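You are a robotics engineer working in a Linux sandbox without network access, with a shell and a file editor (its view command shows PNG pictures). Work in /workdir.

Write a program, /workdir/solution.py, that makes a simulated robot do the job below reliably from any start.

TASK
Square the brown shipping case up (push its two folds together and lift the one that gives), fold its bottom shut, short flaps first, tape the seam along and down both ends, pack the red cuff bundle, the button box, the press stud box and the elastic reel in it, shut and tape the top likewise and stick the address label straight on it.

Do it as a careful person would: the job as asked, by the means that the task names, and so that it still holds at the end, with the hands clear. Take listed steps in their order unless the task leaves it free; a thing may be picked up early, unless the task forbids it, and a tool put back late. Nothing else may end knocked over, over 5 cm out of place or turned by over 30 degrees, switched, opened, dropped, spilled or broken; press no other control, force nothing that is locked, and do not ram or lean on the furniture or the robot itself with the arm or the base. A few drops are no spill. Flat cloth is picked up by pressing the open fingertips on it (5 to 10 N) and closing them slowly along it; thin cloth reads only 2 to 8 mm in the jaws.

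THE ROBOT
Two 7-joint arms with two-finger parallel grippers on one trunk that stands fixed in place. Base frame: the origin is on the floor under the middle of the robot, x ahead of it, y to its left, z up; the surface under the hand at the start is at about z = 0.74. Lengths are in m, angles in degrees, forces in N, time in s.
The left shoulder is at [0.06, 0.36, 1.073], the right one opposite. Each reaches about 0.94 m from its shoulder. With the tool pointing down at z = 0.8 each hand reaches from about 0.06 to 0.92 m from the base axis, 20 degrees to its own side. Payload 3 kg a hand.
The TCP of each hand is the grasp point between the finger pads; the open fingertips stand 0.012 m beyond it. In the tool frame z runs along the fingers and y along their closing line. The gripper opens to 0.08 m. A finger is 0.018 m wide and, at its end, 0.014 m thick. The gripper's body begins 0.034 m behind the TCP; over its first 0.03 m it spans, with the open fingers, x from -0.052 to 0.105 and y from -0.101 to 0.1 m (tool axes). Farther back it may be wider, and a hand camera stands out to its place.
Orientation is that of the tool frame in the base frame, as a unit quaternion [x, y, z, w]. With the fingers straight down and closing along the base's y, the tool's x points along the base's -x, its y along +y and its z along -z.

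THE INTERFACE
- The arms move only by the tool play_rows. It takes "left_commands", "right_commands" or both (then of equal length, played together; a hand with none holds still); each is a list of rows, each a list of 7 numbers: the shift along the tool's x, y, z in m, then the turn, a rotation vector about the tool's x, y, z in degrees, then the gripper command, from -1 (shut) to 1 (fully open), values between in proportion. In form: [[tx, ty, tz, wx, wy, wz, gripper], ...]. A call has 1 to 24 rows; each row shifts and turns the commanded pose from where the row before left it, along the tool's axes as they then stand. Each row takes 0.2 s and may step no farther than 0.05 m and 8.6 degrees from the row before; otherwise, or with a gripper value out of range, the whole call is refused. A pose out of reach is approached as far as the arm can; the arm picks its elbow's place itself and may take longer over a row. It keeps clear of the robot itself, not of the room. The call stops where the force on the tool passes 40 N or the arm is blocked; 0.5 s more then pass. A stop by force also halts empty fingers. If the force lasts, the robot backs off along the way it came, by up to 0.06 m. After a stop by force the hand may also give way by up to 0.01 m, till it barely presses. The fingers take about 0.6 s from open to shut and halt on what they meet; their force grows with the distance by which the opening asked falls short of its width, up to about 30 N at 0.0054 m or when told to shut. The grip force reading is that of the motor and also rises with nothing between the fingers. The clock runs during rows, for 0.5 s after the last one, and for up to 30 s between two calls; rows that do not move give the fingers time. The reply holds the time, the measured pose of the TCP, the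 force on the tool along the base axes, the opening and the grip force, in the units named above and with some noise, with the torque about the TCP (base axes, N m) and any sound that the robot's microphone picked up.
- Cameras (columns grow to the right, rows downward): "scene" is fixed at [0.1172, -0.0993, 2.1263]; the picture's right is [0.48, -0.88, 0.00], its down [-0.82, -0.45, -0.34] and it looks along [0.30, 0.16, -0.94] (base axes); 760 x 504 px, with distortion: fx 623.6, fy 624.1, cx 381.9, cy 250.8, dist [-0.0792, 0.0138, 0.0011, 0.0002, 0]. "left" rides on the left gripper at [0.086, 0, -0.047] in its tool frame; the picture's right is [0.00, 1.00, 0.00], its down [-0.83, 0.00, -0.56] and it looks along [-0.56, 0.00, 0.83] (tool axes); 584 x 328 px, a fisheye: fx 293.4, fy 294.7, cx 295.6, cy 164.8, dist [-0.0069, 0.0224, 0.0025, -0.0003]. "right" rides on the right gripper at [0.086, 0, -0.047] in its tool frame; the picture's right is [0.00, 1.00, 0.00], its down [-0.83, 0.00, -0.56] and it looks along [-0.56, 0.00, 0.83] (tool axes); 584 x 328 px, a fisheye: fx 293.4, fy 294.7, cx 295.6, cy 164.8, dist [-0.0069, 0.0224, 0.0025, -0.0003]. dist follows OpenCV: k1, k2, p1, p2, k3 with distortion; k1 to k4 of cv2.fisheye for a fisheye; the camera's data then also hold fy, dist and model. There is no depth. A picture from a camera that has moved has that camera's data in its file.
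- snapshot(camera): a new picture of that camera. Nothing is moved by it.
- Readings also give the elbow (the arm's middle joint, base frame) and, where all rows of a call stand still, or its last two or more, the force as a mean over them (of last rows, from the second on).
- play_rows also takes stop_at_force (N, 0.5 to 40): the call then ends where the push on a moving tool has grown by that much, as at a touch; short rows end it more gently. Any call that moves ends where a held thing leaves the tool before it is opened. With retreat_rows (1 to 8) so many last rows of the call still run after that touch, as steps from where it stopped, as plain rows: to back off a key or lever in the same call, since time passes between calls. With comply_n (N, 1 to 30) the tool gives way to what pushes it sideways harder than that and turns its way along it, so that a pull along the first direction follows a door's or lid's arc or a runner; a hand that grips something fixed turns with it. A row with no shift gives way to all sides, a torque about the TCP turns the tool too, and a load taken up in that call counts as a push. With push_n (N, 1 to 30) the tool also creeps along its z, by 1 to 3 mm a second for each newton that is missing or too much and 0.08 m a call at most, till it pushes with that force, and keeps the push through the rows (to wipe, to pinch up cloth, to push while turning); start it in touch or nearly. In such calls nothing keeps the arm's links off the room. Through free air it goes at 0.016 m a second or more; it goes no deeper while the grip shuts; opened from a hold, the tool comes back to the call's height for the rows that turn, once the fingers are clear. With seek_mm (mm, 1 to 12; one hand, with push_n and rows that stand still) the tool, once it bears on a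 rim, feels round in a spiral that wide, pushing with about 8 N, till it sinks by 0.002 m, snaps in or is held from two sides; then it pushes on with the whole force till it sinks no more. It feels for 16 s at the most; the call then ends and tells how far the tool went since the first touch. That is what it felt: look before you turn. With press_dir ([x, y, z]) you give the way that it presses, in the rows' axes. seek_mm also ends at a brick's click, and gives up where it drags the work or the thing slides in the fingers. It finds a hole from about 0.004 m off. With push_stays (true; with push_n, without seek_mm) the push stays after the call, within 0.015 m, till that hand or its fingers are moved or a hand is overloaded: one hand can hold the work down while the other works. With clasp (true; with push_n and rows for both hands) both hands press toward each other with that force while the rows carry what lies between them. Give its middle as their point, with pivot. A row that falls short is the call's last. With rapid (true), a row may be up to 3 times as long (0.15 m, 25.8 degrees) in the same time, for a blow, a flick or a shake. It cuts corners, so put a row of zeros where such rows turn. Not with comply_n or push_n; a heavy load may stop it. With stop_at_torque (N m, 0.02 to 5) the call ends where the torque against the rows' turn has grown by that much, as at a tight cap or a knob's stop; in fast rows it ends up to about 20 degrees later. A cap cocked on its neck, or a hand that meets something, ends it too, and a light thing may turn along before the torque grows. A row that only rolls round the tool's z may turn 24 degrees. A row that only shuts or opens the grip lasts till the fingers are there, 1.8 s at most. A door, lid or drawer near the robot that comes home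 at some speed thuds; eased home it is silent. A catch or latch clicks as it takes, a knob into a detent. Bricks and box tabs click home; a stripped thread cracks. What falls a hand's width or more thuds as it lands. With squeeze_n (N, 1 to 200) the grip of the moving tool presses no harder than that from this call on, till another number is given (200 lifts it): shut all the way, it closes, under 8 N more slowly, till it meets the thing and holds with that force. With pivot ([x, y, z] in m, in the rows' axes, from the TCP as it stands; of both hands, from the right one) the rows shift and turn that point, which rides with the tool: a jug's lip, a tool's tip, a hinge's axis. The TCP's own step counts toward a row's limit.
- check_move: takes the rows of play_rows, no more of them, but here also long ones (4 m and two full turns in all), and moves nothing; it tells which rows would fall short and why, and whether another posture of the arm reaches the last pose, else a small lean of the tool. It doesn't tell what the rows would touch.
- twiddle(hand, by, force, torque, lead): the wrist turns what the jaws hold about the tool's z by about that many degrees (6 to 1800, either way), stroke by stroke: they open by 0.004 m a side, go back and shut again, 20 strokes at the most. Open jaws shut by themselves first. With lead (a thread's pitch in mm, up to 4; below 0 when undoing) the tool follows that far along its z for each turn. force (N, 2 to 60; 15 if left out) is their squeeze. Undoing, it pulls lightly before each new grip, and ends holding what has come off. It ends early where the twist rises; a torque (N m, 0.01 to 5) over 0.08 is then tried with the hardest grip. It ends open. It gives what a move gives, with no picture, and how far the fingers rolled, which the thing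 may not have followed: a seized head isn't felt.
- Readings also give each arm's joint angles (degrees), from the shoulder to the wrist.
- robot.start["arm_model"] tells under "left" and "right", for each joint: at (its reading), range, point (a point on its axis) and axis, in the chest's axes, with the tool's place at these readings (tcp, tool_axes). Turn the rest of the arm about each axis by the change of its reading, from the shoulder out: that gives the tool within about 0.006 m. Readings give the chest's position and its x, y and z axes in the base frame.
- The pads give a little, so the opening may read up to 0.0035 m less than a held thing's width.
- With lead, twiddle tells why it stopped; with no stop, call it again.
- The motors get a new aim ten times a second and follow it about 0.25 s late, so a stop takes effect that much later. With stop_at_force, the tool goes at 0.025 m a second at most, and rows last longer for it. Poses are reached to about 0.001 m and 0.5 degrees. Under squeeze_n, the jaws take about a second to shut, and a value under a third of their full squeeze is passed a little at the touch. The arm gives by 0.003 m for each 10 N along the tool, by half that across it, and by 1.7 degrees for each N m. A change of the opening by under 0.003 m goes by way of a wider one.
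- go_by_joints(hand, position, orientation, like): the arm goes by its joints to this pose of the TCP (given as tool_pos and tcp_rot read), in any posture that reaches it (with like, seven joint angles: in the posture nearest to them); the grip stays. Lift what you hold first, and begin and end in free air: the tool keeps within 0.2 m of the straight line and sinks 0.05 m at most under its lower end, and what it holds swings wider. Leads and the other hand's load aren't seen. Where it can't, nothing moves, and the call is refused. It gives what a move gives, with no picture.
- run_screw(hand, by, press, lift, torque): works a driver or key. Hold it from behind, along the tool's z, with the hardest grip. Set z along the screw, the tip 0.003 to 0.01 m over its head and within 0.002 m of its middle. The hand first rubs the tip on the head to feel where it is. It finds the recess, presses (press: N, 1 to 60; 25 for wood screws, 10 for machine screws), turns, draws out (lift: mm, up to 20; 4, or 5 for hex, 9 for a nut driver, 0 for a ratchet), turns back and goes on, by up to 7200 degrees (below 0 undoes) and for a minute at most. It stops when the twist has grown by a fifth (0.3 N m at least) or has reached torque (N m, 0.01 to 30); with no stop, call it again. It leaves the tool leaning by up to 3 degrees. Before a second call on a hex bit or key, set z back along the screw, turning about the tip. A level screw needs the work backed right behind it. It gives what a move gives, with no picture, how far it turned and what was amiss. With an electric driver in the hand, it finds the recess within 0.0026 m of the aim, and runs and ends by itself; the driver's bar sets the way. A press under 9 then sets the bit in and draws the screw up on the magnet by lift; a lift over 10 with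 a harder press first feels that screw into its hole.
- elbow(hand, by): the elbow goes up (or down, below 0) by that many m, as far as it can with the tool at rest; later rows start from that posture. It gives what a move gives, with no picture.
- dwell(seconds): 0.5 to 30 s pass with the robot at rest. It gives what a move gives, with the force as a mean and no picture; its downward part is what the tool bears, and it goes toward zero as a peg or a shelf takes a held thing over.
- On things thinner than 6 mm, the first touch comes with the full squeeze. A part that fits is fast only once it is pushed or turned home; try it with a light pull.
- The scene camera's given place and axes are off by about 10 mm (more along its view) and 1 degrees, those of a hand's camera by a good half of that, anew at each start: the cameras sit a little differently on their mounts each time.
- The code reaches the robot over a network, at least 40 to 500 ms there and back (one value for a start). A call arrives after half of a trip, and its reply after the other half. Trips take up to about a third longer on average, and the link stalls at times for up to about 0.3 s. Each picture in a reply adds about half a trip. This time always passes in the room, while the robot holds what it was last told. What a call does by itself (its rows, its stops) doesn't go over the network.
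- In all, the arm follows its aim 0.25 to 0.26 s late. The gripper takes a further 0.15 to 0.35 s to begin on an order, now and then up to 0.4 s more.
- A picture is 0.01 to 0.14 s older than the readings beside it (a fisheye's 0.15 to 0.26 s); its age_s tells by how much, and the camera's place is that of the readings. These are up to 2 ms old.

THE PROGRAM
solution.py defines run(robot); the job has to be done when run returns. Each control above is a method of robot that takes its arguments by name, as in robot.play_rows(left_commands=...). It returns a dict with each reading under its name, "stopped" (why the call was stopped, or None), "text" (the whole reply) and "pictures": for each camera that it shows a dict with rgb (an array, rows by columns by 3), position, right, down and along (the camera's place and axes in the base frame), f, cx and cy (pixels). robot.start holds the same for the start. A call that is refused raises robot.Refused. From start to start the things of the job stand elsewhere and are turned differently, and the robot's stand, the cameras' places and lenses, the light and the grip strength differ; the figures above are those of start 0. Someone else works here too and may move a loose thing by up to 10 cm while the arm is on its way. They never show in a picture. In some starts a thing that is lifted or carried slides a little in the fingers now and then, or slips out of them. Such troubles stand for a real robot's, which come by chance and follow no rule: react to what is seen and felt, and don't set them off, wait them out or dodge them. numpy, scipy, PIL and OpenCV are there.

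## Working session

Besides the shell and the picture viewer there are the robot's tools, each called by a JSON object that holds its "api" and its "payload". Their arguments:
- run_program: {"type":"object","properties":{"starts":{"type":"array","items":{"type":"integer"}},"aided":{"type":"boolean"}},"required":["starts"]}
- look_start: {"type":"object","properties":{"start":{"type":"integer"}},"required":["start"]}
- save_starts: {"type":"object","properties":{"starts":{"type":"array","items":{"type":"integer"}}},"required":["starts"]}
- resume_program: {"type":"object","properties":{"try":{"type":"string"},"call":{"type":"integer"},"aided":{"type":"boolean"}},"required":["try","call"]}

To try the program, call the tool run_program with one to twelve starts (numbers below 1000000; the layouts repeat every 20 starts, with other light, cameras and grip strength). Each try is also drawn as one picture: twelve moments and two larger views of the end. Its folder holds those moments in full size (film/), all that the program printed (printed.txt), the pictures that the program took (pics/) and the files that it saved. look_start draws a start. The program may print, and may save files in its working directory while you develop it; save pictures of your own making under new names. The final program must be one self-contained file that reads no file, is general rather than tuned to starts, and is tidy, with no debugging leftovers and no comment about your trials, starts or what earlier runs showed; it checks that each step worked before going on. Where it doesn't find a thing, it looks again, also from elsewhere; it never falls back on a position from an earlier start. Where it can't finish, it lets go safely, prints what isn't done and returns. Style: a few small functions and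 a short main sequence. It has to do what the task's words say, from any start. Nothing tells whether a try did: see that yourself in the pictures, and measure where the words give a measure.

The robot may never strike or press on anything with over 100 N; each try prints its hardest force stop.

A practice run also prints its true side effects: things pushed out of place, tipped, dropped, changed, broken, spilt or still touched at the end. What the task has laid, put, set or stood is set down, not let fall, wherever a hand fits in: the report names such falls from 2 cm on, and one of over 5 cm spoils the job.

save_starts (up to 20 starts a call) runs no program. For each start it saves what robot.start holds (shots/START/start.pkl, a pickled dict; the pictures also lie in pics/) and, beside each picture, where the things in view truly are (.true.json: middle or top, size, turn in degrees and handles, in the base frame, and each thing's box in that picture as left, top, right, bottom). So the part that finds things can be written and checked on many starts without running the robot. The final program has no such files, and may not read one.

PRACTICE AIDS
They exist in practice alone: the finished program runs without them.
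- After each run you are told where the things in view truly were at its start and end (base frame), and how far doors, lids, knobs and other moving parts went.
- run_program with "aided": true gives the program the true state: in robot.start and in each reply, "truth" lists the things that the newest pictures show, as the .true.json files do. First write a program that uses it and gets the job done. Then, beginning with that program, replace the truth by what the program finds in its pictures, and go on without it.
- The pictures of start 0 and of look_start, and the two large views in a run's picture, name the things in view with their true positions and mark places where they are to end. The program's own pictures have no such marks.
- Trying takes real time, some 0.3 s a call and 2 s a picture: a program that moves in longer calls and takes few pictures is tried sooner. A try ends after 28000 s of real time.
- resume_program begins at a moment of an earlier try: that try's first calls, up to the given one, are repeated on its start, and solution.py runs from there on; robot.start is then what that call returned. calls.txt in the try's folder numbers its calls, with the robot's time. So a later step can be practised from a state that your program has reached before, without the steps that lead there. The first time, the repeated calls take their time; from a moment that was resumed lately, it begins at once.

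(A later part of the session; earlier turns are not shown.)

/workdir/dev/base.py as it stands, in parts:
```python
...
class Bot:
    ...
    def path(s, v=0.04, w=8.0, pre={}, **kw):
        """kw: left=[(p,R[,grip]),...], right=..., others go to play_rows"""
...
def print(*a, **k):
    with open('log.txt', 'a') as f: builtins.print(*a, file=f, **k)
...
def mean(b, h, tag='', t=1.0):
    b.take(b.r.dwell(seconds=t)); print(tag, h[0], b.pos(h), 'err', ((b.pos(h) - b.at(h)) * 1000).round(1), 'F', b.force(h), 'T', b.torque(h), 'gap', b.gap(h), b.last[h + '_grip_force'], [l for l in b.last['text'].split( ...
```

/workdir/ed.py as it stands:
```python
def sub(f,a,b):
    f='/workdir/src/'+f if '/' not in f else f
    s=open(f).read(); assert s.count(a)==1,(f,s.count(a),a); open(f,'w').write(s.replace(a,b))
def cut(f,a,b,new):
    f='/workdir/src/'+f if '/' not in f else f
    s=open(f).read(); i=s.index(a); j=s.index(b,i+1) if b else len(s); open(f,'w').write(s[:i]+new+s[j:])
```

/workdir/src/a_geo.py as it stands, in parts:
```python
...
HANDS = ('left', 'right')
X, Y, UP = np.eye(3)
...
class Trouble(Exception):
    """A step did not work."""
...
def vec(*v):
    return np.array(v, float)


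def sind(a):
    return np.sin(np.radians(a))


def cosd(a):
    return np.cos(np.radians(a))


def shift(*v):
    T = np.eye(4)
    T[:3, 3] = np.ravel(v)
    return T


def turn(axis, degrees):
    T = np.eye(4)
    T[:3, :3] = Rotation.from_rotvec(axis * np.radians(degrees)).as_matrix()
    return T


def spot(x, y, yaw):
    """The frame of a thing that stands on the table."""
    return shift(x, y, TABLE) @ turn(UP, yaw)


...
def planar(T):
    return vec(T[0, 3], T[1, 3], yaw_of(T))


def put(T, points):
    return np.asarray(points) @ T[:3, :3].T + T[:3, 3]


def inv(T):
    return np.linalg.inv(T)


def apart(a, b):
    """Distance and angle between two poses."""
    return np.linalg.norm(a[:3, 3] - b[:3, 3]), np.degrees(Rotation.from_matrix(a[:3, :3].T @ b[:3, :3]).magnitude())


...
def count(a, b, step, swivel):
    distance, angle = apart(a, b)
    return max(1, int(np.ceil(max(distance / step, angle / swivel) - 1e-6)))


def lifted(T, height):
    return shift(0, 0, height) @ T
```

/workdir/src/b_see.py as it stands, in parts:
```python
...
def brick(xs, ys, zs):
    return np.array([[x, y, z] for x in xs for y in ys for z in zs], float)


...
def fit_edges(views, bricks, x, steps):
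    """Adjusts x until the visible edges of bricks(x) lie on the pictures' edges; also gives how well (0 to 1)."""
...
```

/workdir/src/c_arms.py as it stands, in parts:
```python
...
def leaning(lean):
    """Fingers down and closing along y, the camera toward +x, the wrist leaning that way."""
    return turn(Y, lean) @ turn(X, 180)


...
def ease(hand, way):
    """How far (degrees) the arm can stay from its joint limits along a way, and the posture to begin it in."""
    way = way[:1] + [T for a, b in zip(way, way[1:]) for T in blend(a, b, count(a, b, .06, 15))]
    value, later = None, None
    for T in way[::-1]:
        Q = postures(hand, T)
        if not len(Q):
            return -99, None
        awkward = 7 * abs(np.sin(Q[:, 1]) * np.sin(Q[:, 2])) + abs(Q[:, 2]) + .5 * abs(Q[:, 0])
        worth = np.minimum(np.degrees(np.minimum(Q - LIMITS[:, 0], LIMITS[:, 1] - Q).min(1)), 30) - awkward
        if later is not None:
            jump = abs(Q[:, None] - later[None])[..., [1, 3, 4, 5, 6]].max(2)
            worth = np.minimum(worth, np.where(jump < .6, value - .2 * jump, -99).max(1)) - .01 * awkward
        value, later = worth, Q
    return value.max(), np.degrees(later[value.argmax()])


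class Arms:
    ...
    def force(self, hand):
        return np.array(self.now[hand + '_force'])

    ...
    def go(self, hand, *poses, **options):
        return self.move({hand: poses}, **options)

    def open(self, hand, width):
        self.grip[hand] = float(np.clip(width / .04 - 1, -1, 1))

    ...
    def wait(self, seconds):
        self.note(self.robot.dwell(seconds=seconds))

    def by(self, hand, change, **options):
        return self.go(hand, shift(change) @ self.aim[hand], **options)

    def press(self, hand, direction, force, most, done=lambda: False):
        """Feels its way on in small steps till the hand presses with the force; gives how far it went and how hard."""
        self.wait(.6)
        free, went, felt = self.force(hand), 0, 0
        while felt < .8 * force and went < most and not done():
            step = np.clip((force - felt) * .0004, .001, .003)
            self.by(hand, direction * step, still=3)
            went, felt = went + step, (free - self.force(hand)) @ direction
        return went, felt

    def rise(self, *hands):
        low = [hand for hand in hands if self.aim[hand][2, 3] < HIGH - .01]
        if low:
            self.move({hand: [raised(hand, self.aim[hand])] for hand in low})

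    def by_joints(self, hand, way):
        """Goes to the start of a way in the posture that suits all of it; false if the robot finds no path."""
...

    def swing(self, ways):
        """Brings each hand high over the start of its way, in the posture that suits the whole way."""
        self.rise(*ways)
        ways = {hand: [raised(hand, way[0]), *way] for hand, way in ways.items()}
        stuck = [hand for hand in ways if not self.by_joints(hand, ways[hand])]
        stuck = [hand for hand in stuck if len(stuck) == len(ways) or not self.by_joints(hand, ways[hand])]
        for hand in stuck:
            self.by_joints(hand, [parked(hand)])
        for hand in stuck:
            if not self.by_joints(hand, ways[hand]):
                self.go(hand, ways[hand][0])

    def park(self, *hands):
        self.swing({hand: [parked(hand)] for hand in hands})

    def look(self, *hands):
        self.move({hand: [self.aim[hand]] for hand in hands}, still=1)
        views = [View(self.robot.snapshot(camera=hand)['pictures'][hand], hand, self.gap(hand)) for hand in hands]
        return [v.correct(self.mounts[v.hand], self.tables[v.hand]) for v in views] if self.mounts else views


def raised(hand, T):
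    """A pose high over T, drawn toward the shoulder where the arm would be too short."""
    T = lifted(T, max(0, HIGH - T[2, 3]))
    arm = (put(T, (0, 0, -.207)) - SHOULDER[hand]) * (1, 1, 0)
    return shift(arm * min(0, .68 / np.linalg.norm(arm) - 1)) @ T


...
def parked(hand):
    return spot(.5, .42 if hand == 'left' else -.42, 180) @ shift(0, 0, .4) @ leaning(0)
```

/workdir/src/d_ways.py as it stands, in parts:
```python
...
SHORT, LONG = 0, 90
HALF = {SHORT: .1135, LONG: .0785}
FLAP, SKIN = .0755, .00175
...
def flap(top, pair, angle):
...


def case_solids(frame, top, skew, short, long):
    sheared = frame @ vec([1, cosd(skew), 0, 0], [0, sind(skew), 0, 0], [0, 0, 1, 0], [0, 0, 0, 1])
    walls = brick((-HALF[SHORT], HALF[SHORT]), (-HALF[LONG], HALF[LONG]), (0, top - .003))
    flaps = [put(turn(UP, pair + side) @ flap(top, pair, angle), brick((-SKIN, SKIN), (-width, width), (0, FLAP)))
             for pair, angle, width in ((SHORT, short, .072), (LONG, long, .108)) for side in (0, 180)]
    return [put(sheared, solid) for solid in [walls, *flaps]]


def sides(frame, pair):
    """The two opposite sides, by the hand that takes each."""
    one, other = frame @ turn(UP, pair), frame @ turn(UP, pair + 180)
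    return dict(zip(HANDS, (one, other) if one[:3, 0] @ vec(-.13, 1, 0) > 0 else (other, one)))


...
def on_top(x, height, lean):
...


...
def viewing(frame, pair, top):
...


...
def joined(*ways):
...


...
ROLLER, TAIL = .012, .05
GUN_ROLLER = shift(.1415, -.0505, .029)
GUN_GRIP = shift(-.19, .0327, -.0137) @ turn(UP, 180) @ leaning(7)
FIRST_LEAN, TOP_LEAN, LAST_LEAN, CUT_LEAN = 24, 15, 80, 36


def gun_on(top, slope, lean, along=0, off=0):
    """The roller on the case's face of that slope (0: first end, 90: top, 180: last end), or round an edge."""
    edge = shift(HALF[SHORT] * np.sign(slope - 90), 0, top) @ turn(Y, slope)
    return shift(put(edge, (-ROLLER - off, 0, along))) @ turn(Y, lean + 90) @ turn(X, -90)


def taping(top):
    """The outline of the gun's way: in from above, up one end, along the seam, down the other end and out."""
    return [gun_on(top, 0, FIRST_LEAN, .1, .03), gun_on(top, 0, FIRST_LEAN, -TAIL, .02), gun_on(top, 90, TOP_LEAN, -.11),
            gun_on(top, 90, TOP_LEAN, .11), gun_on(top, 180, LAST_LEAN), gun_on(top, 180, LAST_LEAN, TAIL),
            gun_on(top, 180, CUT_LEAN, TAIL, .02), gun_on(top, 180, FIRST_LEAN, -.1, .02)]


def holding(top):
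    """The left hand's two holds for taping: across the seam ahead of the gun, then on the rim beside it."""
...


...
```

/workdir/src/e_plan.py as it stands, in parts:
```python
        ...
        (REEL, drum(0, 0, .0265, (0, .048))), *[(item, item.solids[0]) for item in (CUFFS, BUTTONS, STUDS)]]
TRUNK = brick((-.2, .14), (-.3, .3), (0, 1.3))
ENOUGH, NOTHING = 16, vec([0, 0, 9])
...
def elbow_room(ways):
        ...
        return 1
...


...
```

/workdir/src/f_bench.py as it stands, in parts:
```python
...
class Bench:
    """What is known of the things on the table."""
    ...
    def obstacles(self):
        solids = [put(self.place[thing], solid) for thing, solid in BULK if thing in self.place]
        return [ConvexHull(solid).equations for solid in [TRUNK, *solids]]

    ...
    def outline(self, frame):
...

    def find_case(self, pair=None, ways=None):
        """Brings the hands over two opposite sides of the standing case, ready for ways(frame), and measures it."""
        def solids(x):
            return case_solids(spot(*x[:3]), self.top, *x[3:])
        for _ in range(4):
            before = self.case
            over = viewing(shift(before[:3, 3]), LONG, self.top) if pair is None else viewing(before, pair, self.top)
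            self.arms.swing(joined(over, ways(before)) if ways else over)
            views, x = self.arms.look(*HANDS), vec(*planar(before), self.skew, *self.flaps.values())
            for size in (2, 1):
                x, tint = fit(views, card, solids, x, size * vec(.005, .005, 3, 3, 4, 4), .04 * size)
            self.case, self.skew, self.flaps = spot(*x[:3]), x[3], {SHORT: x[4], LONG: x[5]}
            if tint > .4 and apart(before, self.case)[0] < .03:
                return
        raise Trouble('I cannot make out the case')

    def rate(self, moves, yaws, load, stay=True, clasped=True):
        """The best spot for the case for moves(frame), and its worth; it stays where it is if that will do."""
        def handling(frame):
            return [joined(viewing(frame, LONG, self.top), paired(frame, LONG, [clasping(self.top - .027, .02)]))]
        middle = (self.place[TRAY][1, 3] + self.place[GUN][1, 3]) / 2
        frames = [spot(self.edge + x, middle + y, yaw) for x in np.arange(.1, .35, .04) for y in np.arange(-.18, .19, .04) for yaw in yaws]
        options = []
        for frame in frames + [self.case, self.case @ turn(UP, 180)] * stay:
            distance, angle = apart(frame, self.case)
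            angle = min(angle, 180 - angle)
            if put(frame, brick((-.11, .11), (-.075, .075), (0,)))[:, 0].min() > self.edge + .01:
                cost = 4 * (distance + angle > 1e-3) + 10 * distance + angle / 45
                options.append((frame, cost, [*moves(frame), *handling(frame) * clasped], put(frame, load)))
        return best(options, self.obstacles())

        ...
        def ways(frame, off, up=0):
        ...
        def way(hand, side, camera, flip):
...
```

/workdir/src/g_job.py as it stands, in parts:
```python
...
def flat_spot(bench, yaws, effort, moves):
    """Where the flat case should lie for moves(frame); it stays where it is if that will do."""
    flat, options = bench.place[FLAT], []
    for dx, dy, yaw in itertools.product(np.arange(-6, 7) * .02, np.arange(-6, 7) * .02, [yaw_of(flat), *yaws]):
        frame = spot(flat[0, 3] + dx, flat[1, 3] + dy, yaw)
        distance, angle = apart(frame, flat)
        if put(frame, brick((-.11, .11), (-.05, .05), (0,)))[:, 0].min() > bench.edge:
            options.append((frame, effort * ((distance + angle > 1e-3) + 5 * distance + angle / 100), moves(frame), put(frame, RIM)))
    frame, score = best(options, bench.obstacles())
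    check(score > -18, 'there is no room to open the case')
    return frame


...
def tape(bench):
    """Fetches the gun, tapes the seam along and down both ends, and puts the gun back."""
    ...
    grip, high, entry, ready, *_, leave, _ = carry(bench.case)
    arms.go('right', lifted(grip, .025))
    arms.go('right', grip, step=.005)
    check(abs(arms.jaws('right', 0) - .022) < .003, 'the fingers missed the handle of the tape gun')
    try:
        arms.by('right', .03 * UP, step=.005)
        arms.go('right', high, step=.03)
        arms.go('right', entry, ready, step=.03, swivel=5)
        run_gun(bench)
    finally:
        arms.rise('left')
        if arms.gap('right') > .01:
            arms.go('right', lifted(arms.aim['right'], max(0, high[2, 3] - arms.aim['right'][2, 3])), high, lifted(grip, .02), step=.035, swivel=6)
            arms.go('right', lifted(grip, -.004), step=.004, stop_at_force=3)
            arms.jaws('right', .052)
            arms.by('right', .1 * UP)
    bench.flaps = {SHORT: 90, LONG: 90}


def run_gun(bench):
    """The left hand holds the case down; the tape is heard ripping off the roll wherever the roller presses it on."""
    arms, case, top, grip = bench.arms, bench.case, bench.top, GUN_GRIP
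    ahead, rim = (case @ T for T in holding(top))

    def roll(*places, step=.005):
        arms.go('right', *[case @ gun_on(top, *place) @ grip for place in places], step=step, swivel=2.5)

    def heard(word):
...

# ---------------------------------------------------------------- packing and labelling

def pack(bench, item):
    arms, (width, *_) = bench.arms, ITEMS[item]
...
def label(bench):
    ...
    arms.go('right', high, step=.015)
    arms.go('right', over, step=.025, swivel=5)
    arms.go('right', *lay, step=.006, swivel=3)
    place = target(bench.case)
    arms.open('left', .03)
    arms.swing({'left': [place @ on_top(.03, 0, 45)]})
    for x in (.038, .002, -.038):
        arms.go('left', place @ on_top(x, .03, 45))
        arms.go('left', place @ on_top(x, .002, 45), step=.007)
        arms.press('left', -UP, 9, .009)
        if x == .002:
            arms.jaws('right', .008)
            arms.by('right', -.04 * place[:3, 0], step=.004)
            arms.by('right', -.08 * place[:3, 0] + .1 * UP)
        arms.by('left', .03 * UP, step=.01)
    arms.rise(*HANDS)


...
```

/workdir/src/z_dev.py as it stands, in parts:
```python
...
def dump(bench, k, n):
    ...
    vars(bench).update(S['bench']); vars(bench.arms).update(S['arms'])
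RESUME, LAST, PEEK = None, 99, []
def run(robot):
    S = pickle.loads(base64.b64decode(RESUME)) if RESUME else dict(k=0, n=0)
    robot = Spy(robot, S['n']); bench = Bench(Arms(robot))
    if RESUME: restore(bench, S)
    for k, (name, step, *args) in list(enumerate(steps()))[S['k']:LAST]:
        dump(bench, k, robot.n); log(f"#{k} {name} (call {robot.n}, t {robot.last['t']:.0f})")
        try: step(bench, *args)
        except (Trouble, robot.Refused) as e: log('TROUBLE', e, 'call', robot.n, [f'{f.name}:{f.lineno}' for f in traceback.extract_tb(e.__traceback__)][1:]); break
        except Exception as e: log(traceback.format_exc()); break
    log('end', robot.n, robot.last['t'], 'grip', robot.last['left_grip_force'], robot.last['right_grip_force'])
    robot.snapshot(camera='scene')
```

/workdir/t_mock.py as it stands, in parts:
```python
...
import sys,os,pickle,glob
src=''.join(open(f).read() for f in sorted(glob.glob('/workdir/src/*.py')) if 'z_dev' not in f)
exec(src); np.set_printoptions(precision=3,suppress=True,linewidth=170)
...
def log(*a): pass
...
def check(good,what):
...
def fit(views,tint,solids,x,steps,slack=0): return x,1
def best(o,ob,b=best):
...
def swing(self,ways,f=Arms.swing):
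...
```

View /tmp/m.png

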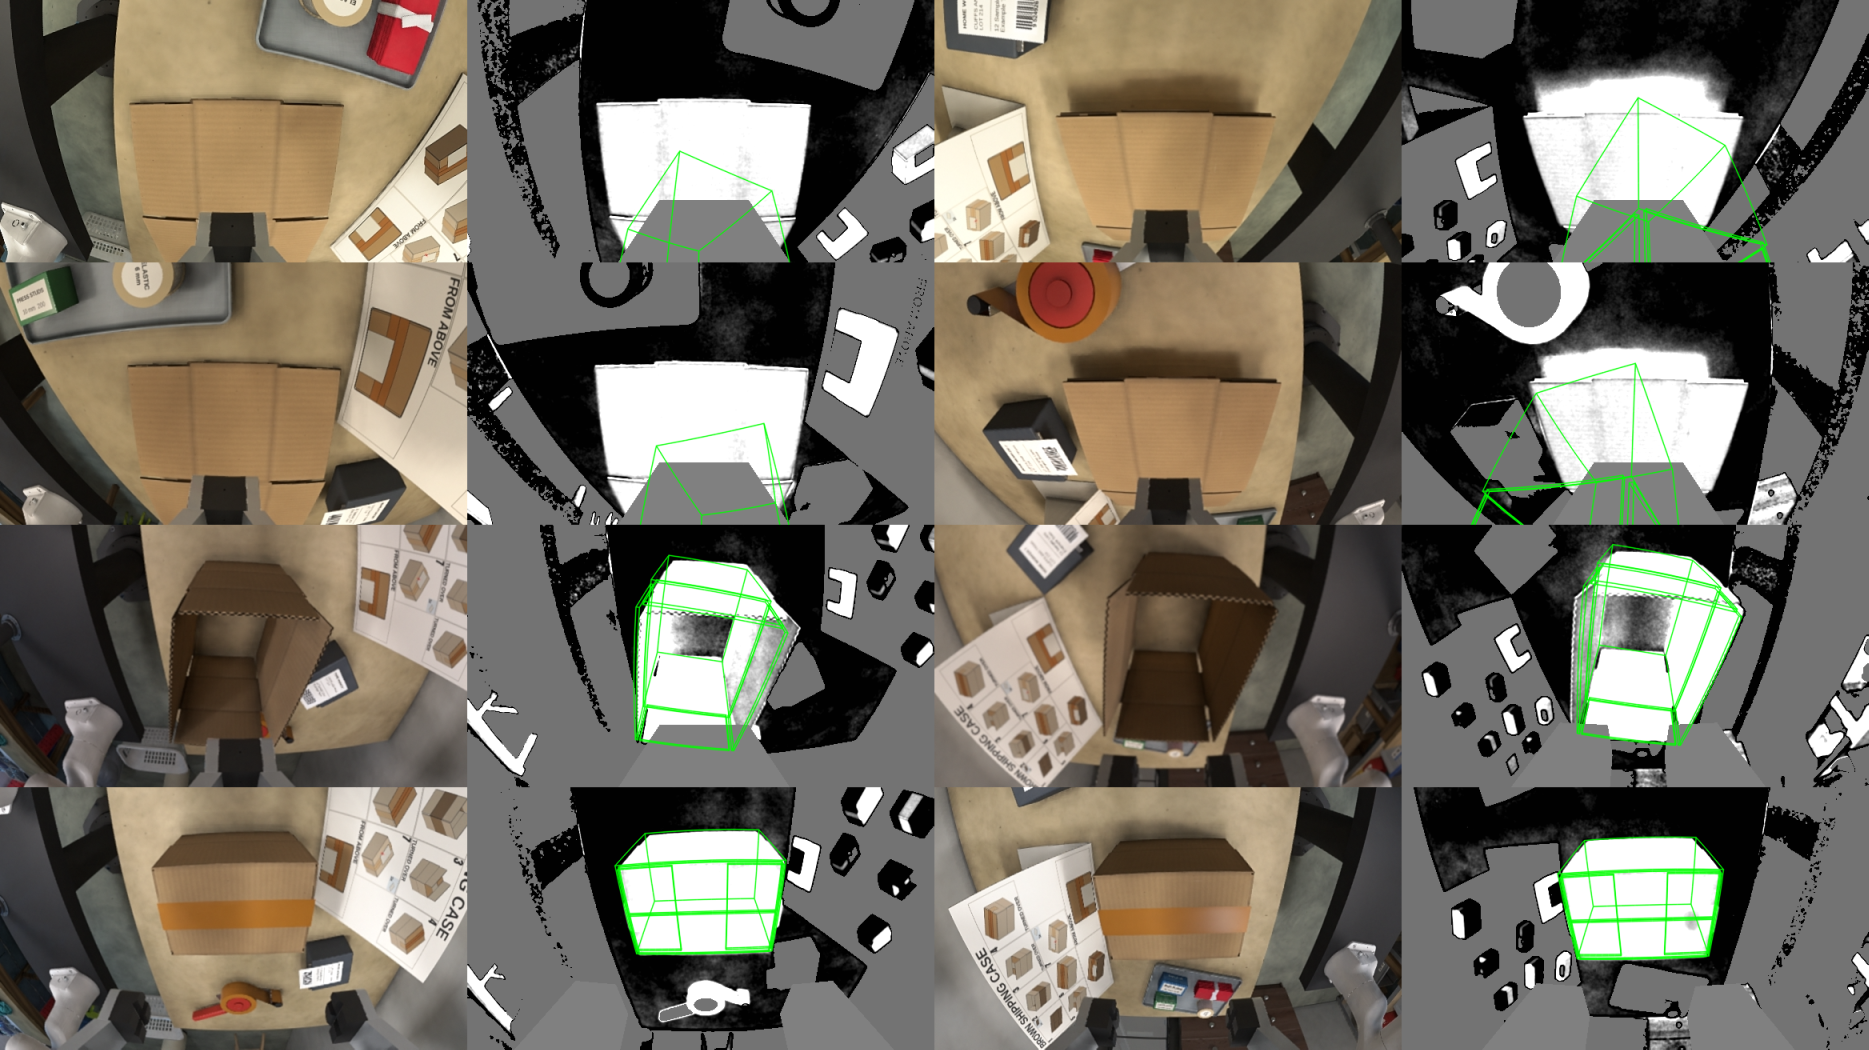

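```bash
cd /workdir; cat > /tmp/p.py <<'E'
import sys; sys.path.insert(0,'/workdir')
from ed import *
cut('d_ways.py','def case_solids(','def sides(','''def case_solids(frame, top, skew, short, long):
    """The walls and the four upper flaps; a pair of flaps has one angle or two."""
    sheared = frame @ vec([1, cosd(skew), 0, 0], [0, sind(skew), 0, 0], [0, 0, 1, 0], [0, 0, 0, 1])
    walls = brick((-HALF[SHORT], HALF[SHORT]), (-HALF[LONG], HALF[LONG]), (0, top - .003))
    flaps = [put(turn(UP, pair + side) @ flap(top, pair, angle), brick((-SKIN, SKIN), (-width, width), (0, FLAP)))
             for pair, angles, width in ((SHORT, short, .072), (LONG, long, .109))
             for side, angle in zip((0, 180), np.broadcast_to(angles, 2))]
    return [put(sheared, solid) for solid in [walls, *flaps]]


''')
cut('f_bench.py','    def find_case(','    def rate(','''    def find_case(self, pair=None, ways=None):
        """Brings the hands over two opposite sides of the standing case, ready for ways(frame), and measures it."""
        for _ in range(4):
            before = self.case
            over = viewing(shift(before[:3, 3]), LONG, self.top) if pair is None else viewing(before, pair, self.top)
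            self.arms.swing(joined(over, ways(before)) if ways else over)
            if self.measure(self.arms.look(*HANDS)) and apart(before, self.case)[0] < .03:
                return
        raise Trouble('I cannot make out the case')

    def measure(self, views):
        """The case's place, roughly by its colour, then finely by its edges, with its skew and its flaps' angles."""
        x, tint = fit(views, card, lambda x: self.outline(spot(*x)), planar(self.case), (.01, .01, 4), .08)
        give = .1 if self.flaps[LONG] == 90 else 6
        x, sharp = fit_edges(views, lambda x: case_solids(spot(*x[:3]), self.top, x[3], x[4:6], x[6:]),
                             vec(*x, self.skew, *np.repeat([self.flaps[SHORT], self.flaps[LONG]], 2)), (.004, .004, 2, 3, *[give] * 4))
        self.case, good = spot(*x[:3]), tint > .4 and sharp > .33
        if good:
            self.skew = x[3]
        if good and self.flaps[LONG] != 90:
            self.flaps = {SHORT: x[4:6].mean(), LONG: x[6:].mean()}
        return good

''')
sub('e_plan.py','''TRUNK = brick((-.2, .14), (-.3, .3), (0, 1.3))''','''BODY = [brick((-.2, .14), (-.3, .3), (0, 1.3)), *[brick((0, .23), (.25 * side, .47 * side), (.85, 1.25)) for side in (1, -1)]]''')
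sub('f_bench.py','[TRUNK, *solids]','BODY + solids')
sub('g_job.py','np.arange(-6, 7) * .02, np.arange(-6, 7) * .02,','np.arange(-6, 7) * .02, np.arange(-10, 11) * .02,')
cut('c_arms.py','    def press(','    def rise(','''    def press(self, hand, pose, direction, force, most):
        """Goes from free air to the pose and feels its way on till it presses with the force; gives how far and how hard."""
        self.wait(.6)
        free, went = self.force(hand), 0
        self.go(hand, pose, step=.006, still=3)
        while True:
            felt = (free - self.force(hand)) @ direction
            if felt > .85 * force or went >= most:
                return went, felt
            step = np.clip((force - felt) * .0004, .001, .003)
            self.by(hand, direction * step, still=3)
            went += step

''')
sub('d_ways.py','''GUN_ROLLER = shift(.1415, -.0505, .029)
GUN_GRIP = shift(-.19, .0327, -.0137) @ turn(UP, 180) @ leaning(7)
FIRST_LEAN, TOP_LEAN, LAST_LEAN, CUT_LEAN = 24, 15, 80, 36''','''GUN_ROLLER = shift(.1445, -.0505, .029)
GUN_GRIP = shift(-.193, .0327, -.0137) @ turn(UP, 180) @ leaning(7)
FIRST_LEAN, TOP_LEAN, LAST_LEAN, CUT_LEAN = 6, 7, 80, 36''')
sub('d_ways.py','''gun_on(top, 180, CUT_LEAN, TAIL, .02), gun_on(top, 180, FIRST_LEAN, -.1, .02)]''','''gun_on(top, 180, CUT_LEAN, TAIL, .02), gun_on(top, 180, 25, -.1, .02)]''')
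cut('g_job.py','def run_gun(','''

# ---------------------------------------------------------------- packing''','''class Taping:
    """The gun's run over the case, while the left hand holds that down. Tape is heard ripping off the roll wherever
    the roller presses it on. The roller would hook on the case's edges, so it passes them in the air."""

    def __init__(self, bench):
        self.arms, self.case, self.top = bench.arms, bench.case, bench.top
        self.ahead, self.rim = (self.case @ T for T in holding(self.top))

    def grip(self, *place, twist=0):
        return self.case @ gun_on(self.top, *place) @ GUN_GRIP @ shift(0, 0, 0) @ turn(UP, twist)

    def roll(self, *places, twist=0, step=.005):
        """Takes the gun through these places; gives what was heard."""
        self.arms.heard = []
        self.arms.go('right', *[self.grip(*place, twist=twist) for place in places], step=step, swivel=2.5)
        return self.arms.heard

    def land(self, place, direction, force):
        """Presses the roller on; gives how far off the surface it then ought to be."""
        went, felt = self.arms.press('right', self.grip(*place, .001), direction, force, .014)
        check(felt > 3, 'the roller did not meet the case')
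        return .001 - went

    def hold(self, pose):
        self.arms.go('left', lifted(pose, .06 if pose is self.ahead else .015))
        check(self.arms.press('left', lifted(pose, -.003 * (pose is self.ahead)), -UP, 20, .012)[1] > 10, 'the case is not under my hand')

    def first_end(self):
        """The hand twists the handle in its jaws, which press the roller on like a spring."""
        self.arms.open('left', .08)
        self.arms.swing({'left': [self.ahead, self.rim]})
        self.hold(self.ahead)
        low, twists = (0, FIRST_LEAN, -TAIL, -.002), (0, 1.5, 3, 5, 8, 12, 17, 22, 27)
        twist = next((t for t in twists if 'rip' in self.roll(low, twist=t)), None)
        check(twist is not None, 'the tape did not start')
        self.roll(low, twist=twist + 1)
        self.roll((0, FIRST_LEAN, -.01, -.002), twist=twist + 4)
        self.roll((0, FIRST_LEAN, -.01, .004))

    def seam(self):
        self.roll(*[(slope, TOP_LEAN, 0, .007) for slope in (20, 55)], (90, TOP_LEAN, -.1, .006), step=.008)
        off = self.land((90, TOP_LEAN, -.1), -UP, 8)
        heard = self.roll((90, TOP_LEAN, -.04, off))
        self.arms.by('left', .03 * UP, step=.008)
        self.arms.go('left', shift(.03 * self.case[:3, 0] - .1 * self.case[:3, 1]) @ lifted(self.ahead, .05), lifted(self.rim, .06))
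        self.hold(self.rim)
        heard = heard + self.roll((90, TOP_LEAN, .102, off))
        check(heard.count('rip') > 4, 'the tape did not run along the seam')
        self.roll((90, TOP_LEAN, .104, off + .009))

    def last_end(self):
        """Rolls down the wall, then tips the gun till its blade cuts the tape."""
        self.roll(*[(slope, np.interp(slope, [95, 180], [20, LAST_LEAN]), 0, .008) for slope in (95, 115, 135, 160, 180)],
                  (180, LAST_LEAN, .015, .007), step=.009)
        off = self.land((180, LAST_LEAN, .015), -self.case[:3, 0], 5.5)
        down = 'rip' in self.roll((180, LAST_LEAN, TAIL + .005, off))
        self.roll((180, 50, TAIL + .005, off + .001), step=.009)
        cut = any('snap' in self.roll((180, lean, TAIL + .005, off), step=.009) for lean in (45, 42, 39, CUT_LEAN, CUT_LEAN - 4))
        self.roll((180, CUT_LEAN + 5, TAIL, .025), step=.009)
        self.arms.go('right', self.case @ taping(self.top)[-1] @ GUN_GRIP, step=.03, swivel=5)
        check(down and cut, 'the tape did not go down the end')
''')
sub('g_job.py',''' @ GUN_GRIP @ shift(0, 0, 0) @ turn(UP, twist)''',''' @ GUN_GRIP @ turn(UP, twist)''')
sub('g_job.py','''        run_gun(bench)
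''','''        run = Taping(bench)
        run.first_end()
        run.seam()
        run.last_end()
''')
sub('g_job.py','''        arms.go('left', place @ on_top(x, .002, 45), step=.007)
        arms.press('left', -UP, 9, .009)
''','''        arms.press('left', place @ on_top(x, .001, 45), -UP, 9, .009)
''')
E
python3 /tmp/p.py; cat > /tmp/q.py <<'E'
import glob
exec(''.join(open(f).read() for f in sorted(glob.glob('/workdir/src/[a-g]*.py'))))
G=gun_on(.1,0,6,-.05,0); H=G@GUN_GRIP
for t in (0,5,-5): print(t,(H@turn(UP,t)@inv(GUN_GRIP))[:3,3].round(4))
E
python3 /tmp/q.py; cat t_mock.py
```

```text
0 [-0.1255 -0.      0.05  ]
5 [-0.1085 -0.0004  0.0518]
-5 [-0.1426  0.0003  0.0497]
"""kinematic mock: checks python errors + planner on saved layouts"""
import sys,os,pickle,glob
src=''.join(open(f).read() for f in sorted(glob.glob('/workdir/src/*.py')) if 'z_dev' not in f)
exec(src); np.set_printoptions(precision=3,suppress=True,linewidth=170)
LAY=pickle.load(open('/workdir/layouts.pkl','rb')); out=[]
def log(*a): pass
class Fake:
    class Refused(Exception): pass
    def __init__(s):
        s.T={h:parked(h) for h in HANDS}; s.t=0; s.n=0; s.start=s.rep()
    def rep(s,stopped=None):
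        e=elbow_room({h:[s.T[h]] for h in HANDS})
        if e<-.03:
            f=sys._getframe(); N=[]
            while f: N.append(f.f_code.co_name); f=f.f_back
            out.append(f'ARMS{e*1000:.0f}:'+N[-2][:6])
        d=dict(text='',stopped=stopped,t=s.t); s.n+=1
        for h in HANDS: d.update({h+'_tool_pos':s.T[h][:3,3],h+'_tcp_rot':Rotation.from_matrix(s.T[h][:3,:3]).as_quat(),h+'_force':[0,0,0],h+'_finger_gap':.022})
        return d
    def play_rows(s,**k):
        for h in HANDS:
            R=k.get(h+'_commands',[]); assert len(R)<=24
            for r in R:
                assert np.linalg.norm(r[:3])<=.05 and np.linalg.norm(r[3:6])<=8.6,r
                s.T[h]=s.T[h]@shift(r[:3])@turn(vec(*r[3:6]),1)
                if not len(postures(h,s.T[h])): out.append(f'UNREACH {h} '+sys._getframe(2).f_code.co_name+sys._getframe(3).f_code.co_name)
            if R: n=len(R)
        s.t+=.2*n+.8; return s.rep()
    def dwell(s,seconds): s.t+=seconds; return s.rep()
    def go_by_joints(s,hand,position,orientation,like):
        s.T[hand]=shift(position); s.T[hand][:3,:3]=Rotation.from_quat(orientation).as_matrix(); s.t+=3; return s.rep()
def check(good,what):
    if not good and ('room' in what or 'reach' in what): raise Trouble(what)
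Arms.look=lambda s,*h:[]
def fit(views,tint,solids,x,steps,slack=0): return x,1
def best(o,ob,b=best):
    w,s=b(o,ob); out.append((f'({w[0,3]:.2f},{w[1,3]:.2f},{yaw_of(w):.0f})' if isinstance(w,np.ndarray) else str(np.round(w,2).tolist() if not isinstance(w,tuple) or not isinstance(w[0],str) else w[0][0]))+f'{s:.0f}'); return w,s
def swing(self,ways,f=Arms.swing):
    for h,w in ways.items():
        m=ease(h,[raised(h,w[0]),*w])[0]
        if m<4: out.append(f'[{h[0]}{m:.0f} {sys._getframe(1).f_code.co_name}]')
    f(self,ways)
Arms.swing=swing
for k in eval(sys.argv[1]):
    F,e=LAY[k]; r=Fake(); b=Bench(Arms(r)); b.edge=.33 if k==6 else e; b.place={t:F[t.name] for t in b.sought}; out.clear()
    for i,(name,step,*a) in list(enumerate(steps()))[1:]:
        n=len(out)
        try: step(b,*a)
        except Exception as ex: out.append(f'CRASH {ex!r}'); break
        if len(out)>n: out.insert(n,'| '+step.__name__[:5])
    print(k,*out,f't {r.t:.0f} calls {r.n}',flush=True)
```

```bash
cd /workdir; cat > /tmp/p.py <<'E'
import sys,re; sys.path.insert(0,'/workdir')
from ed import *
sub('d_ways.py','''GUN_GRIP = shift(-.193, .0327, -.0137) @ turn(UP, 180) @ leaning(7)
''','')
sub('d_ways.py','''def gun_on(''','''def gun_grip(twist=0):
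    return shift(-.193, .0327, -.0137) @ turn(UP, 180 - twist) @ leaning(7)


def gun_on(''')
s=open('src/g_job.py').read().replace('GUN_GRIP @ turn(UP, twist)','gun_grip(twist)').replace('GUN_GRIP','gun_grip()'); open('src/g_job.py','w').write(s)
sub('/workdir/t_mock.py',"d=dict(text='',","d=dict(text='heard: rip, snap',")
sub('/workdir/t_mock.py',"def best(o,ob,b=best):","def fit_edges(views,b,x,steps): return x,1\ndef best(o,ob,b=best):")
E
python3 /tmp/p.py; (python3 t_mock.py 'range(0,20,2)' > /tmp/m0.txt 2>&1 &) ; python3 t_mock.py 'range(1,20,2)' > /tmp/m1.txt 2>&1; sleep 20; cat /tmp/m0.txt /tmp/m1.txt | sort -n
```

```text
0 | open_ (0.47,-0.01,-86)9 (0.55,-0.03,-105)14 | stand (0.55,-0.08,-105)11 | make_ (0.59,-0.04,-45)10 r14 | tape (0.63,0.04,-180)4 | turn_ (0.55,-0.08,0)11 | make_ (0.55,0.04,45)5 r14 | pack 18016 | pack 18016 | pack 18016 | pack 30016 | tape (0.55,0.04,-150)6 | label (0.55,0.04,30)16 t 1013 calls 393
1 | open_ (0.53,0.00,-76)-4 (0.61,-0.06,-105)13 | stand (0.59,-0.12,-105)11 | make_ (0.59,-0.08,-45)10 r14 | tape (0.63,0.04,-180)5 | turn_ (0.59,-0.08,-30)10 | make_ (0.55,-0.08,-60)3 r15 | pack 18016 | pack 18016 | pack 18016 | pack 33016 | tape (0.63,0.04,-180)5 | label (0.59,0.04,15)11 t 1020 calls 394
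2 | open_ (0.43,0.09,-54)-10 (0.47,0.13,-54)6 | stand (0.47,0.00,-105)4 | make_ (0.59,0.04,45)10 r15 | sprea ARMS-77:spread | tape (0.63,0.04,-180)8 | turn_ (0.55,0.00,-15)11 | make_ (0.59,0.08,60)2 r14 | pack 18016 | pack 18016 | pack 18016 | pack 33016 [r-99 find_case] CRASH Trouble('a pose is out of reach') t 732 calls 271
3 | open_ (0.59,-0.01,-72)-1 (0.63,-0.05,-90)14 | stand (0.64,-0.08,-105)11 | make_ (0.64,-0.08,-45)11 r14 | tape (0.64,0.08,-180)9 | turn_ (0.52,0.04,15)10 | make_ (0.56,0.00,45)6 r15 | pack 18016 | pack 18016 | pack 18016 | pack 33016 | tape (0.64,0.08,-180)10 | label (0.60,0.04,15)11 t 1041 calls 403
4 | open_ (0.56,-0.03,-106)6 (0.56,-0.03,-106)6 | stand (0.55,-0.14,-105)11 | make_ (0.59,-0.06,-45)10 r14 | tape (0.63,0.06,-180)8 | turn_ (0.47,-0.10,0)10 | make_ (0.55,-0.02,45)1 r14 | pack 18016 | pack 18016 | pack 18016 | pack 30016 | tape (0.63,0.06,-180)8 | label (0.59,0.06,15)11 t 1016 calls 394
5 | open_ (0.46,-0.06,-94)-5 (0.54,-0.04,-94)6 | stand (0.50,-0.14,-105)4 | make_ (0.54,-0.06,-45)3 r14 | tape (0.54,0.02,-150)-2 [r4 tape] | turn_ (0.54,-0.06,-15)10 | make_ (0.54,-0.06,-30)-1 r16 | pack 015 | pack 016 | pack 18016 | pack 30016 | tape (0.54,0.06,-150)-3 | label (0.54,0.02,15)11 t 1014 calls 394
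6 | open_ (0.46,0.04,-92)9 (0.54,0.04,-92)14 | stand (0.55,0.03,-105)12 | make_ (0.59,0.03,45)11 r15 | sprea ARMS-77:spread | tape (0.63,0.07,-180)10 | turn_ (0.59,0.07,-15)11 | make_ (0.59,0.07,45)11 r14 | pack 18016 | pack 18016 | pack 18016 | pack 30016 | tape (0.63,0.07,-180)11 | label (0.59,0.07,15)11 t 1037 calls 403
7 | open_ (0.46,-0.16,-78)-2 (0.56,-0.22,-78)-2 | stand (0.51,-0.25,-75)-5 [r0 stand_case] | squar [l1 square_case] ARMS-46:square | make_ (0.59,-0.17,-45)5 r15 | tape (0.71,-0.17,165)-6 | turn_ (0.55,-0.29,-15)10 | make_ (0.55,-0.17,-45)-1 r15 | pack 18016 | pack 18016 | pack 18016 | pack 33016 | tape (0.67,-0.21,-180)-6 [r3 tape] | label (0.55,-0.17,120)7 UNREACH left carry_by_wallssettle t 1043 calls 403
8 | open_ (0.52,0.10,-64)9 (0.52,0.12,-64)14 | stand (0.52,0.07,-90)10 | make_ (0.60,0.07,45)10 r14 | sprea ARMS-76:spread | tape (0.64,0.07,-180)11 | turn_ (0.60,0.03,0)11 | make_ (0.60,0.03,45)2 r14 | pack 18016 | pack 18016 | pack 18016 | pack 33016 | tape (0.60,0.07,-180)11 | label (0.60,0.07,15)12 t 1029 calls 402
9 | open_ (0.47,0.11,-87)7 (0.53,0.11,-87)14 | stand (0.55,0.10,-90)12 | make_ (0.59,0.06,45)10 r14 | sprea ARMS-77:spread | tape (0.63,0.10,-180)10 | turn_ (0.59,0.10,-15)11 | make_ (0.51,0.06,30)3 r14 | pack 18016 | pack 18016 | pack 18016 | pack 30016 | tape (0.63,0.10,-180)10 | label (0.59,0.10,15)11 t 1036 calls 403
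10 | open_ (0.41,-0.03,-67)10 (0.53,-0.03,-105)4 | stand (0.57,-0.01,-105)3 | make_ (0.53,0.03,45)4 r15 | sprea ARMS-77:spread | tape (0.53,0.03,-150)-1 [r3 tape] | turn_ (0.45,-0.09,15)10 | make_ (0.53,-0.01,45)0 r15 | pack 18016 | pack 18016 | pack 18016 | pack 30016 | tape (0.53,0.07,-150)3 | label (0.53,0.07,30)16 t 1017 calls 395
11 | open_ (0.57,-0.06,-104)0 (0.61,-0.08,-104)14 | stand (0.63,-0.08,-105)12 | make_ (0.63,-0.08,-45)11 r14 | tape (0.59,0.04,-180)4 | turn_ (0.63,-0.08,-15)10 | make_ (0.55,-0.04,-30)4 r16 | pack 18016 | pack 18016 | pack 18016 | pack 33016 | tape (0.67,-0.04,-180)7 | label (0.59,-0.04,15)11 t 1020 calls 395
12 | open_ (0.54,0.05,-53)-9 (0.54,0.07,-75)14 | stand (0.56,0.06,-90)11 | make_ (0.60,0.06,45)11 r14 | sprea ARMS-77:spread | tape (0.60,0.06,-180)8 | turn_ (0.60,0.06,0)16 | make_ (0.60,0.10,45)11 r14 | pack 18016 | pack 18016 | pack 18016 | pack 33016 | tape (0.60,0.10,-180)9 | label (0.60,0.10,0)16 t 997 calls 385
13 | open_ (0.60,-0.00,-72)-7 (0.56,-0.04,-105)10 | stand (0.61,-0.14,-105)10 | make_ (0.61,-0.02,60)-8 r16 | sprea ARMS-77:spread | tape (0.73,-0.14,165)8 | turn_ (0.61,-0.10,-15)8 | make_ (0.65,-0.06,-45)-0 r15 | pack 18016 | pack 18016 | pack 18016 | pack 33016 | tape (0.69,-0.02,165)8 | label (0.65,-0.02,30)11 t 1024 calls 395
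14 | open_ (0.43,0.05,-50)2 (0.51,0.07,-75)14 | stand (0.58,0.05,-105)11 | make_ (0.58,0.05,45)11 r15 | sprea ARMS-77:spread | tape (0.62,0.09,-180)10 | turn_ (0.62,0.05,-15)11 | make_ (0.54,0.05,45)5 r14 | pack 18016 | pack 18016 | pack 18016 | pack 30016 | tape (0.62,0.09,-180)10 | label (0.62,0.09,15)12 t 1035 calls 403
15 | open_ (0.52,0.04,-101)16 (0.54,0.04,-101)14 | stand (0.55,0.02,-105)12 | make_ (0.59,0.02,45)11 r15 | sprea ARMS-77:spread | tape (0.63,0.06,-180)10 | turn_ (0.63,0.06,15)12 | make_ (0.59,0.10,45)10 r15 | pack 18016 | pack 18016 | pack 18016 | pack 33016 | tape (0.63,0.10,-180)11 | label (0.63,0.10,15)12 t 1017 calls 395
16 | open_ (0.52,0.17,-93)4 (0.54,0.11,-93)14 | stand (0.59,0.05,-90)11 | make_ (0.59,0.05,45)11 r14 | sprea ARMS-77:spread | tape (0.59,0.05,-180)6 | turn_ (0.59,0.05,0)16 | make_ (0.55,0.05,45)7 r14 | pack 18016 | pack 18016 | pack 18016 | pack 30016 | tape (0.59,0.05,-180)6 | label (0.55,0.05,15)11 t 997 calls 386
17 | open_ (0.39,0.06,-88)-3 (0.51,-0.02,-90)2 | stand (0.53,-0.02,-90)1 | make_ (0.57,0.02,45)9 r14 | sprea ARMS-77:spread | tape (0.53,0.06,-150)-0 [r4 tape] | turn_ (0.53,0.06,-15)11 | make_ (0.49,0.06,30)2 r14 | pack 18016 | pack 18013 | pack 18016 | pack 30016 | tape (0.61,-0.06,165)1 | label (0.53,-0.02,15)10 t 1038 calls 403
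18 | open_ (0.47,-0.09,-73)1 (0.55,-0.09,-105)4 | stand (0.56,-0.20,-105)2 | make_ (0.60,-0.12,-45)9 r14 | tape (0.68,-0.08,-180)1 | turn_ (0.52,-0.08,15)10 | make_ (0.56,-0.04,-30)2 r14 | pack 18016 | pack 18016 | pack 18016 | pack 33016 | tape (0.68,-0.04,-180)9 | label (0.56,-0.08,15)10 t 1042 calls 403
19 | open_ (0.64,-0.02,-87)9 (0.64,-0.02,-87)16 | stand (0.61,-0.06,-105)11 | make_ (0.61,-0.02,60)-8 r16 | sprea ARMS-77:spread | tape (0.61,0.10,-180)9 | turn_ (0.61,-0.02,15)10 | make_ (0.65,0.02,45)11 r15 | pack 18016 | pack 016 | pack 016 | pack 33016 | tape (0.65,0.06,-180)11 | label (0.65,0.06,30)11 t 1034 calls 402
```

```bash
cd /workdir; cat > /tmp/p.py <<'E'
import sys,re; sys.path.insert(0,'/workdir')
from ed import *
cut('c_arms.py','    def swing(','    def park(','''    def swing(self, ways):
        """Brings each hand high over the start of its way, in the posture that suits the whole way."""
        self.rise(*ways)
        ways = {hand: [raised(hand, way[0]), *way] for hand, way in ways.items()}
        order = sorted(ways, key=lambda hand: -elbow_room({h: [ways[h][0] if h == hand else self.aim[h]] for h in HANDS}))
        stuck = [hand for hand in order if not self.by_joints(hand, ways[hand])]
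        stuck = [hand for hand in stuck if len(stuck) == len(ways) or not self.by_joints(hand, ways[hand])]
        for hand in stuck:
            self.by_joints(hand, [parked(hand)])
        for hand in stuck:
            if not self.by_joints(hand, ways[hand]):
                self.go(hand, ways[hand][0])

''')
sub('c_arms.py','''        if not len(Q):
            return -99, None
''','''        if not len(Q):
            value, later = None, None
            reached = False
            continue
''')
sub('c_arms.py','''    value, later = None, None
    for T in way[::-1]:''','''    value, later, reached = None, None, True
    for T in way[::-1]:''')
sub('c_arms.py','''            value, later = None, None
            reached = False
            continue
''','''            reached = False
            continue
''')
sub('c_arms.py','''    return value.max(), np.degrees(later[value.argmax()])''','''    if later is None:
        return -99, None
    return value.max() if reached else -99, np.degrees(later[value.argmax()])''')
sub('z_dev.py','''RESUME, LAST''','''def inspect(bench):
    a = bench.arms; a.park('left')
    for side in (0, 180):
        T = bench.case @ turn(UP, side) @ shift(.135, 0, bench.top + .17) @ leaning(0)
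        try: a.swing({'right': [T]}); a.go('right', T); log('  end view', a.robot.n + 2); a.look('right')
        except Trouble as e: log('  no end view', e)
    a.rise('right')
def spy_roll(self, *places, roll=Taping.roll, **kw):
    h = roll(self, *places, **kw); log('    roll', np.round(places[-1], 3), kw.get('twist', ''), h, 'call', self.arms.robot.n); return h
Taping.roll = spy_roll
def spy_measure(self, views, measure=Bench.measure):
    return measure(self, views)
def spy_edges(*a, f=fit_edges):
    x, w = f(*a); log('    edges', np.round(x[3:]), f'{w:.2f}'); return x, w
fit_edges = spy_edges
RESUME, LAST''')
sub('z_dev.py','''        try: step(bench, *args)
''','''        try:
            try: step(bench, *args)
            except Trouble as e:
                if step is not tape or 'tape did' not in str(e): raise
                log('TAPE TROUBLE', e); bench.flaps = {SHORT: 90, LONG: 90}
            if step is tape: inspect(bench)
''')
sub('z_dev.py','''    log('end', robot.n''','''    dump(bench, k + 1, robot.n); log('end', robot.n''')
E
python3 /tmp/p.py; python3 t_mock.py '[2]' | cut -c1-700; ./mk
```

```text
2 | open_ (0.43,0.09,-54)-10 (0.47,0.13,-54)6 | stand (0.47,0.00,-105)4 | make_ (0.59,0.04,45)10 r15 | tape (0.63,0.04,-180)8 | turn_ (0.55,0.00,-15)11 | make_ (0.59,0.08,60)2 r14 | pack 18016 | pack 18016 | pack 18016 | pack 33016 | fold [r-99 find_case] UNREACH right fold<module> | tape (0.63,0.12,-180)2 | label (0.59,0.16,15)11 t 1036 calls 402
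1479 lines
```

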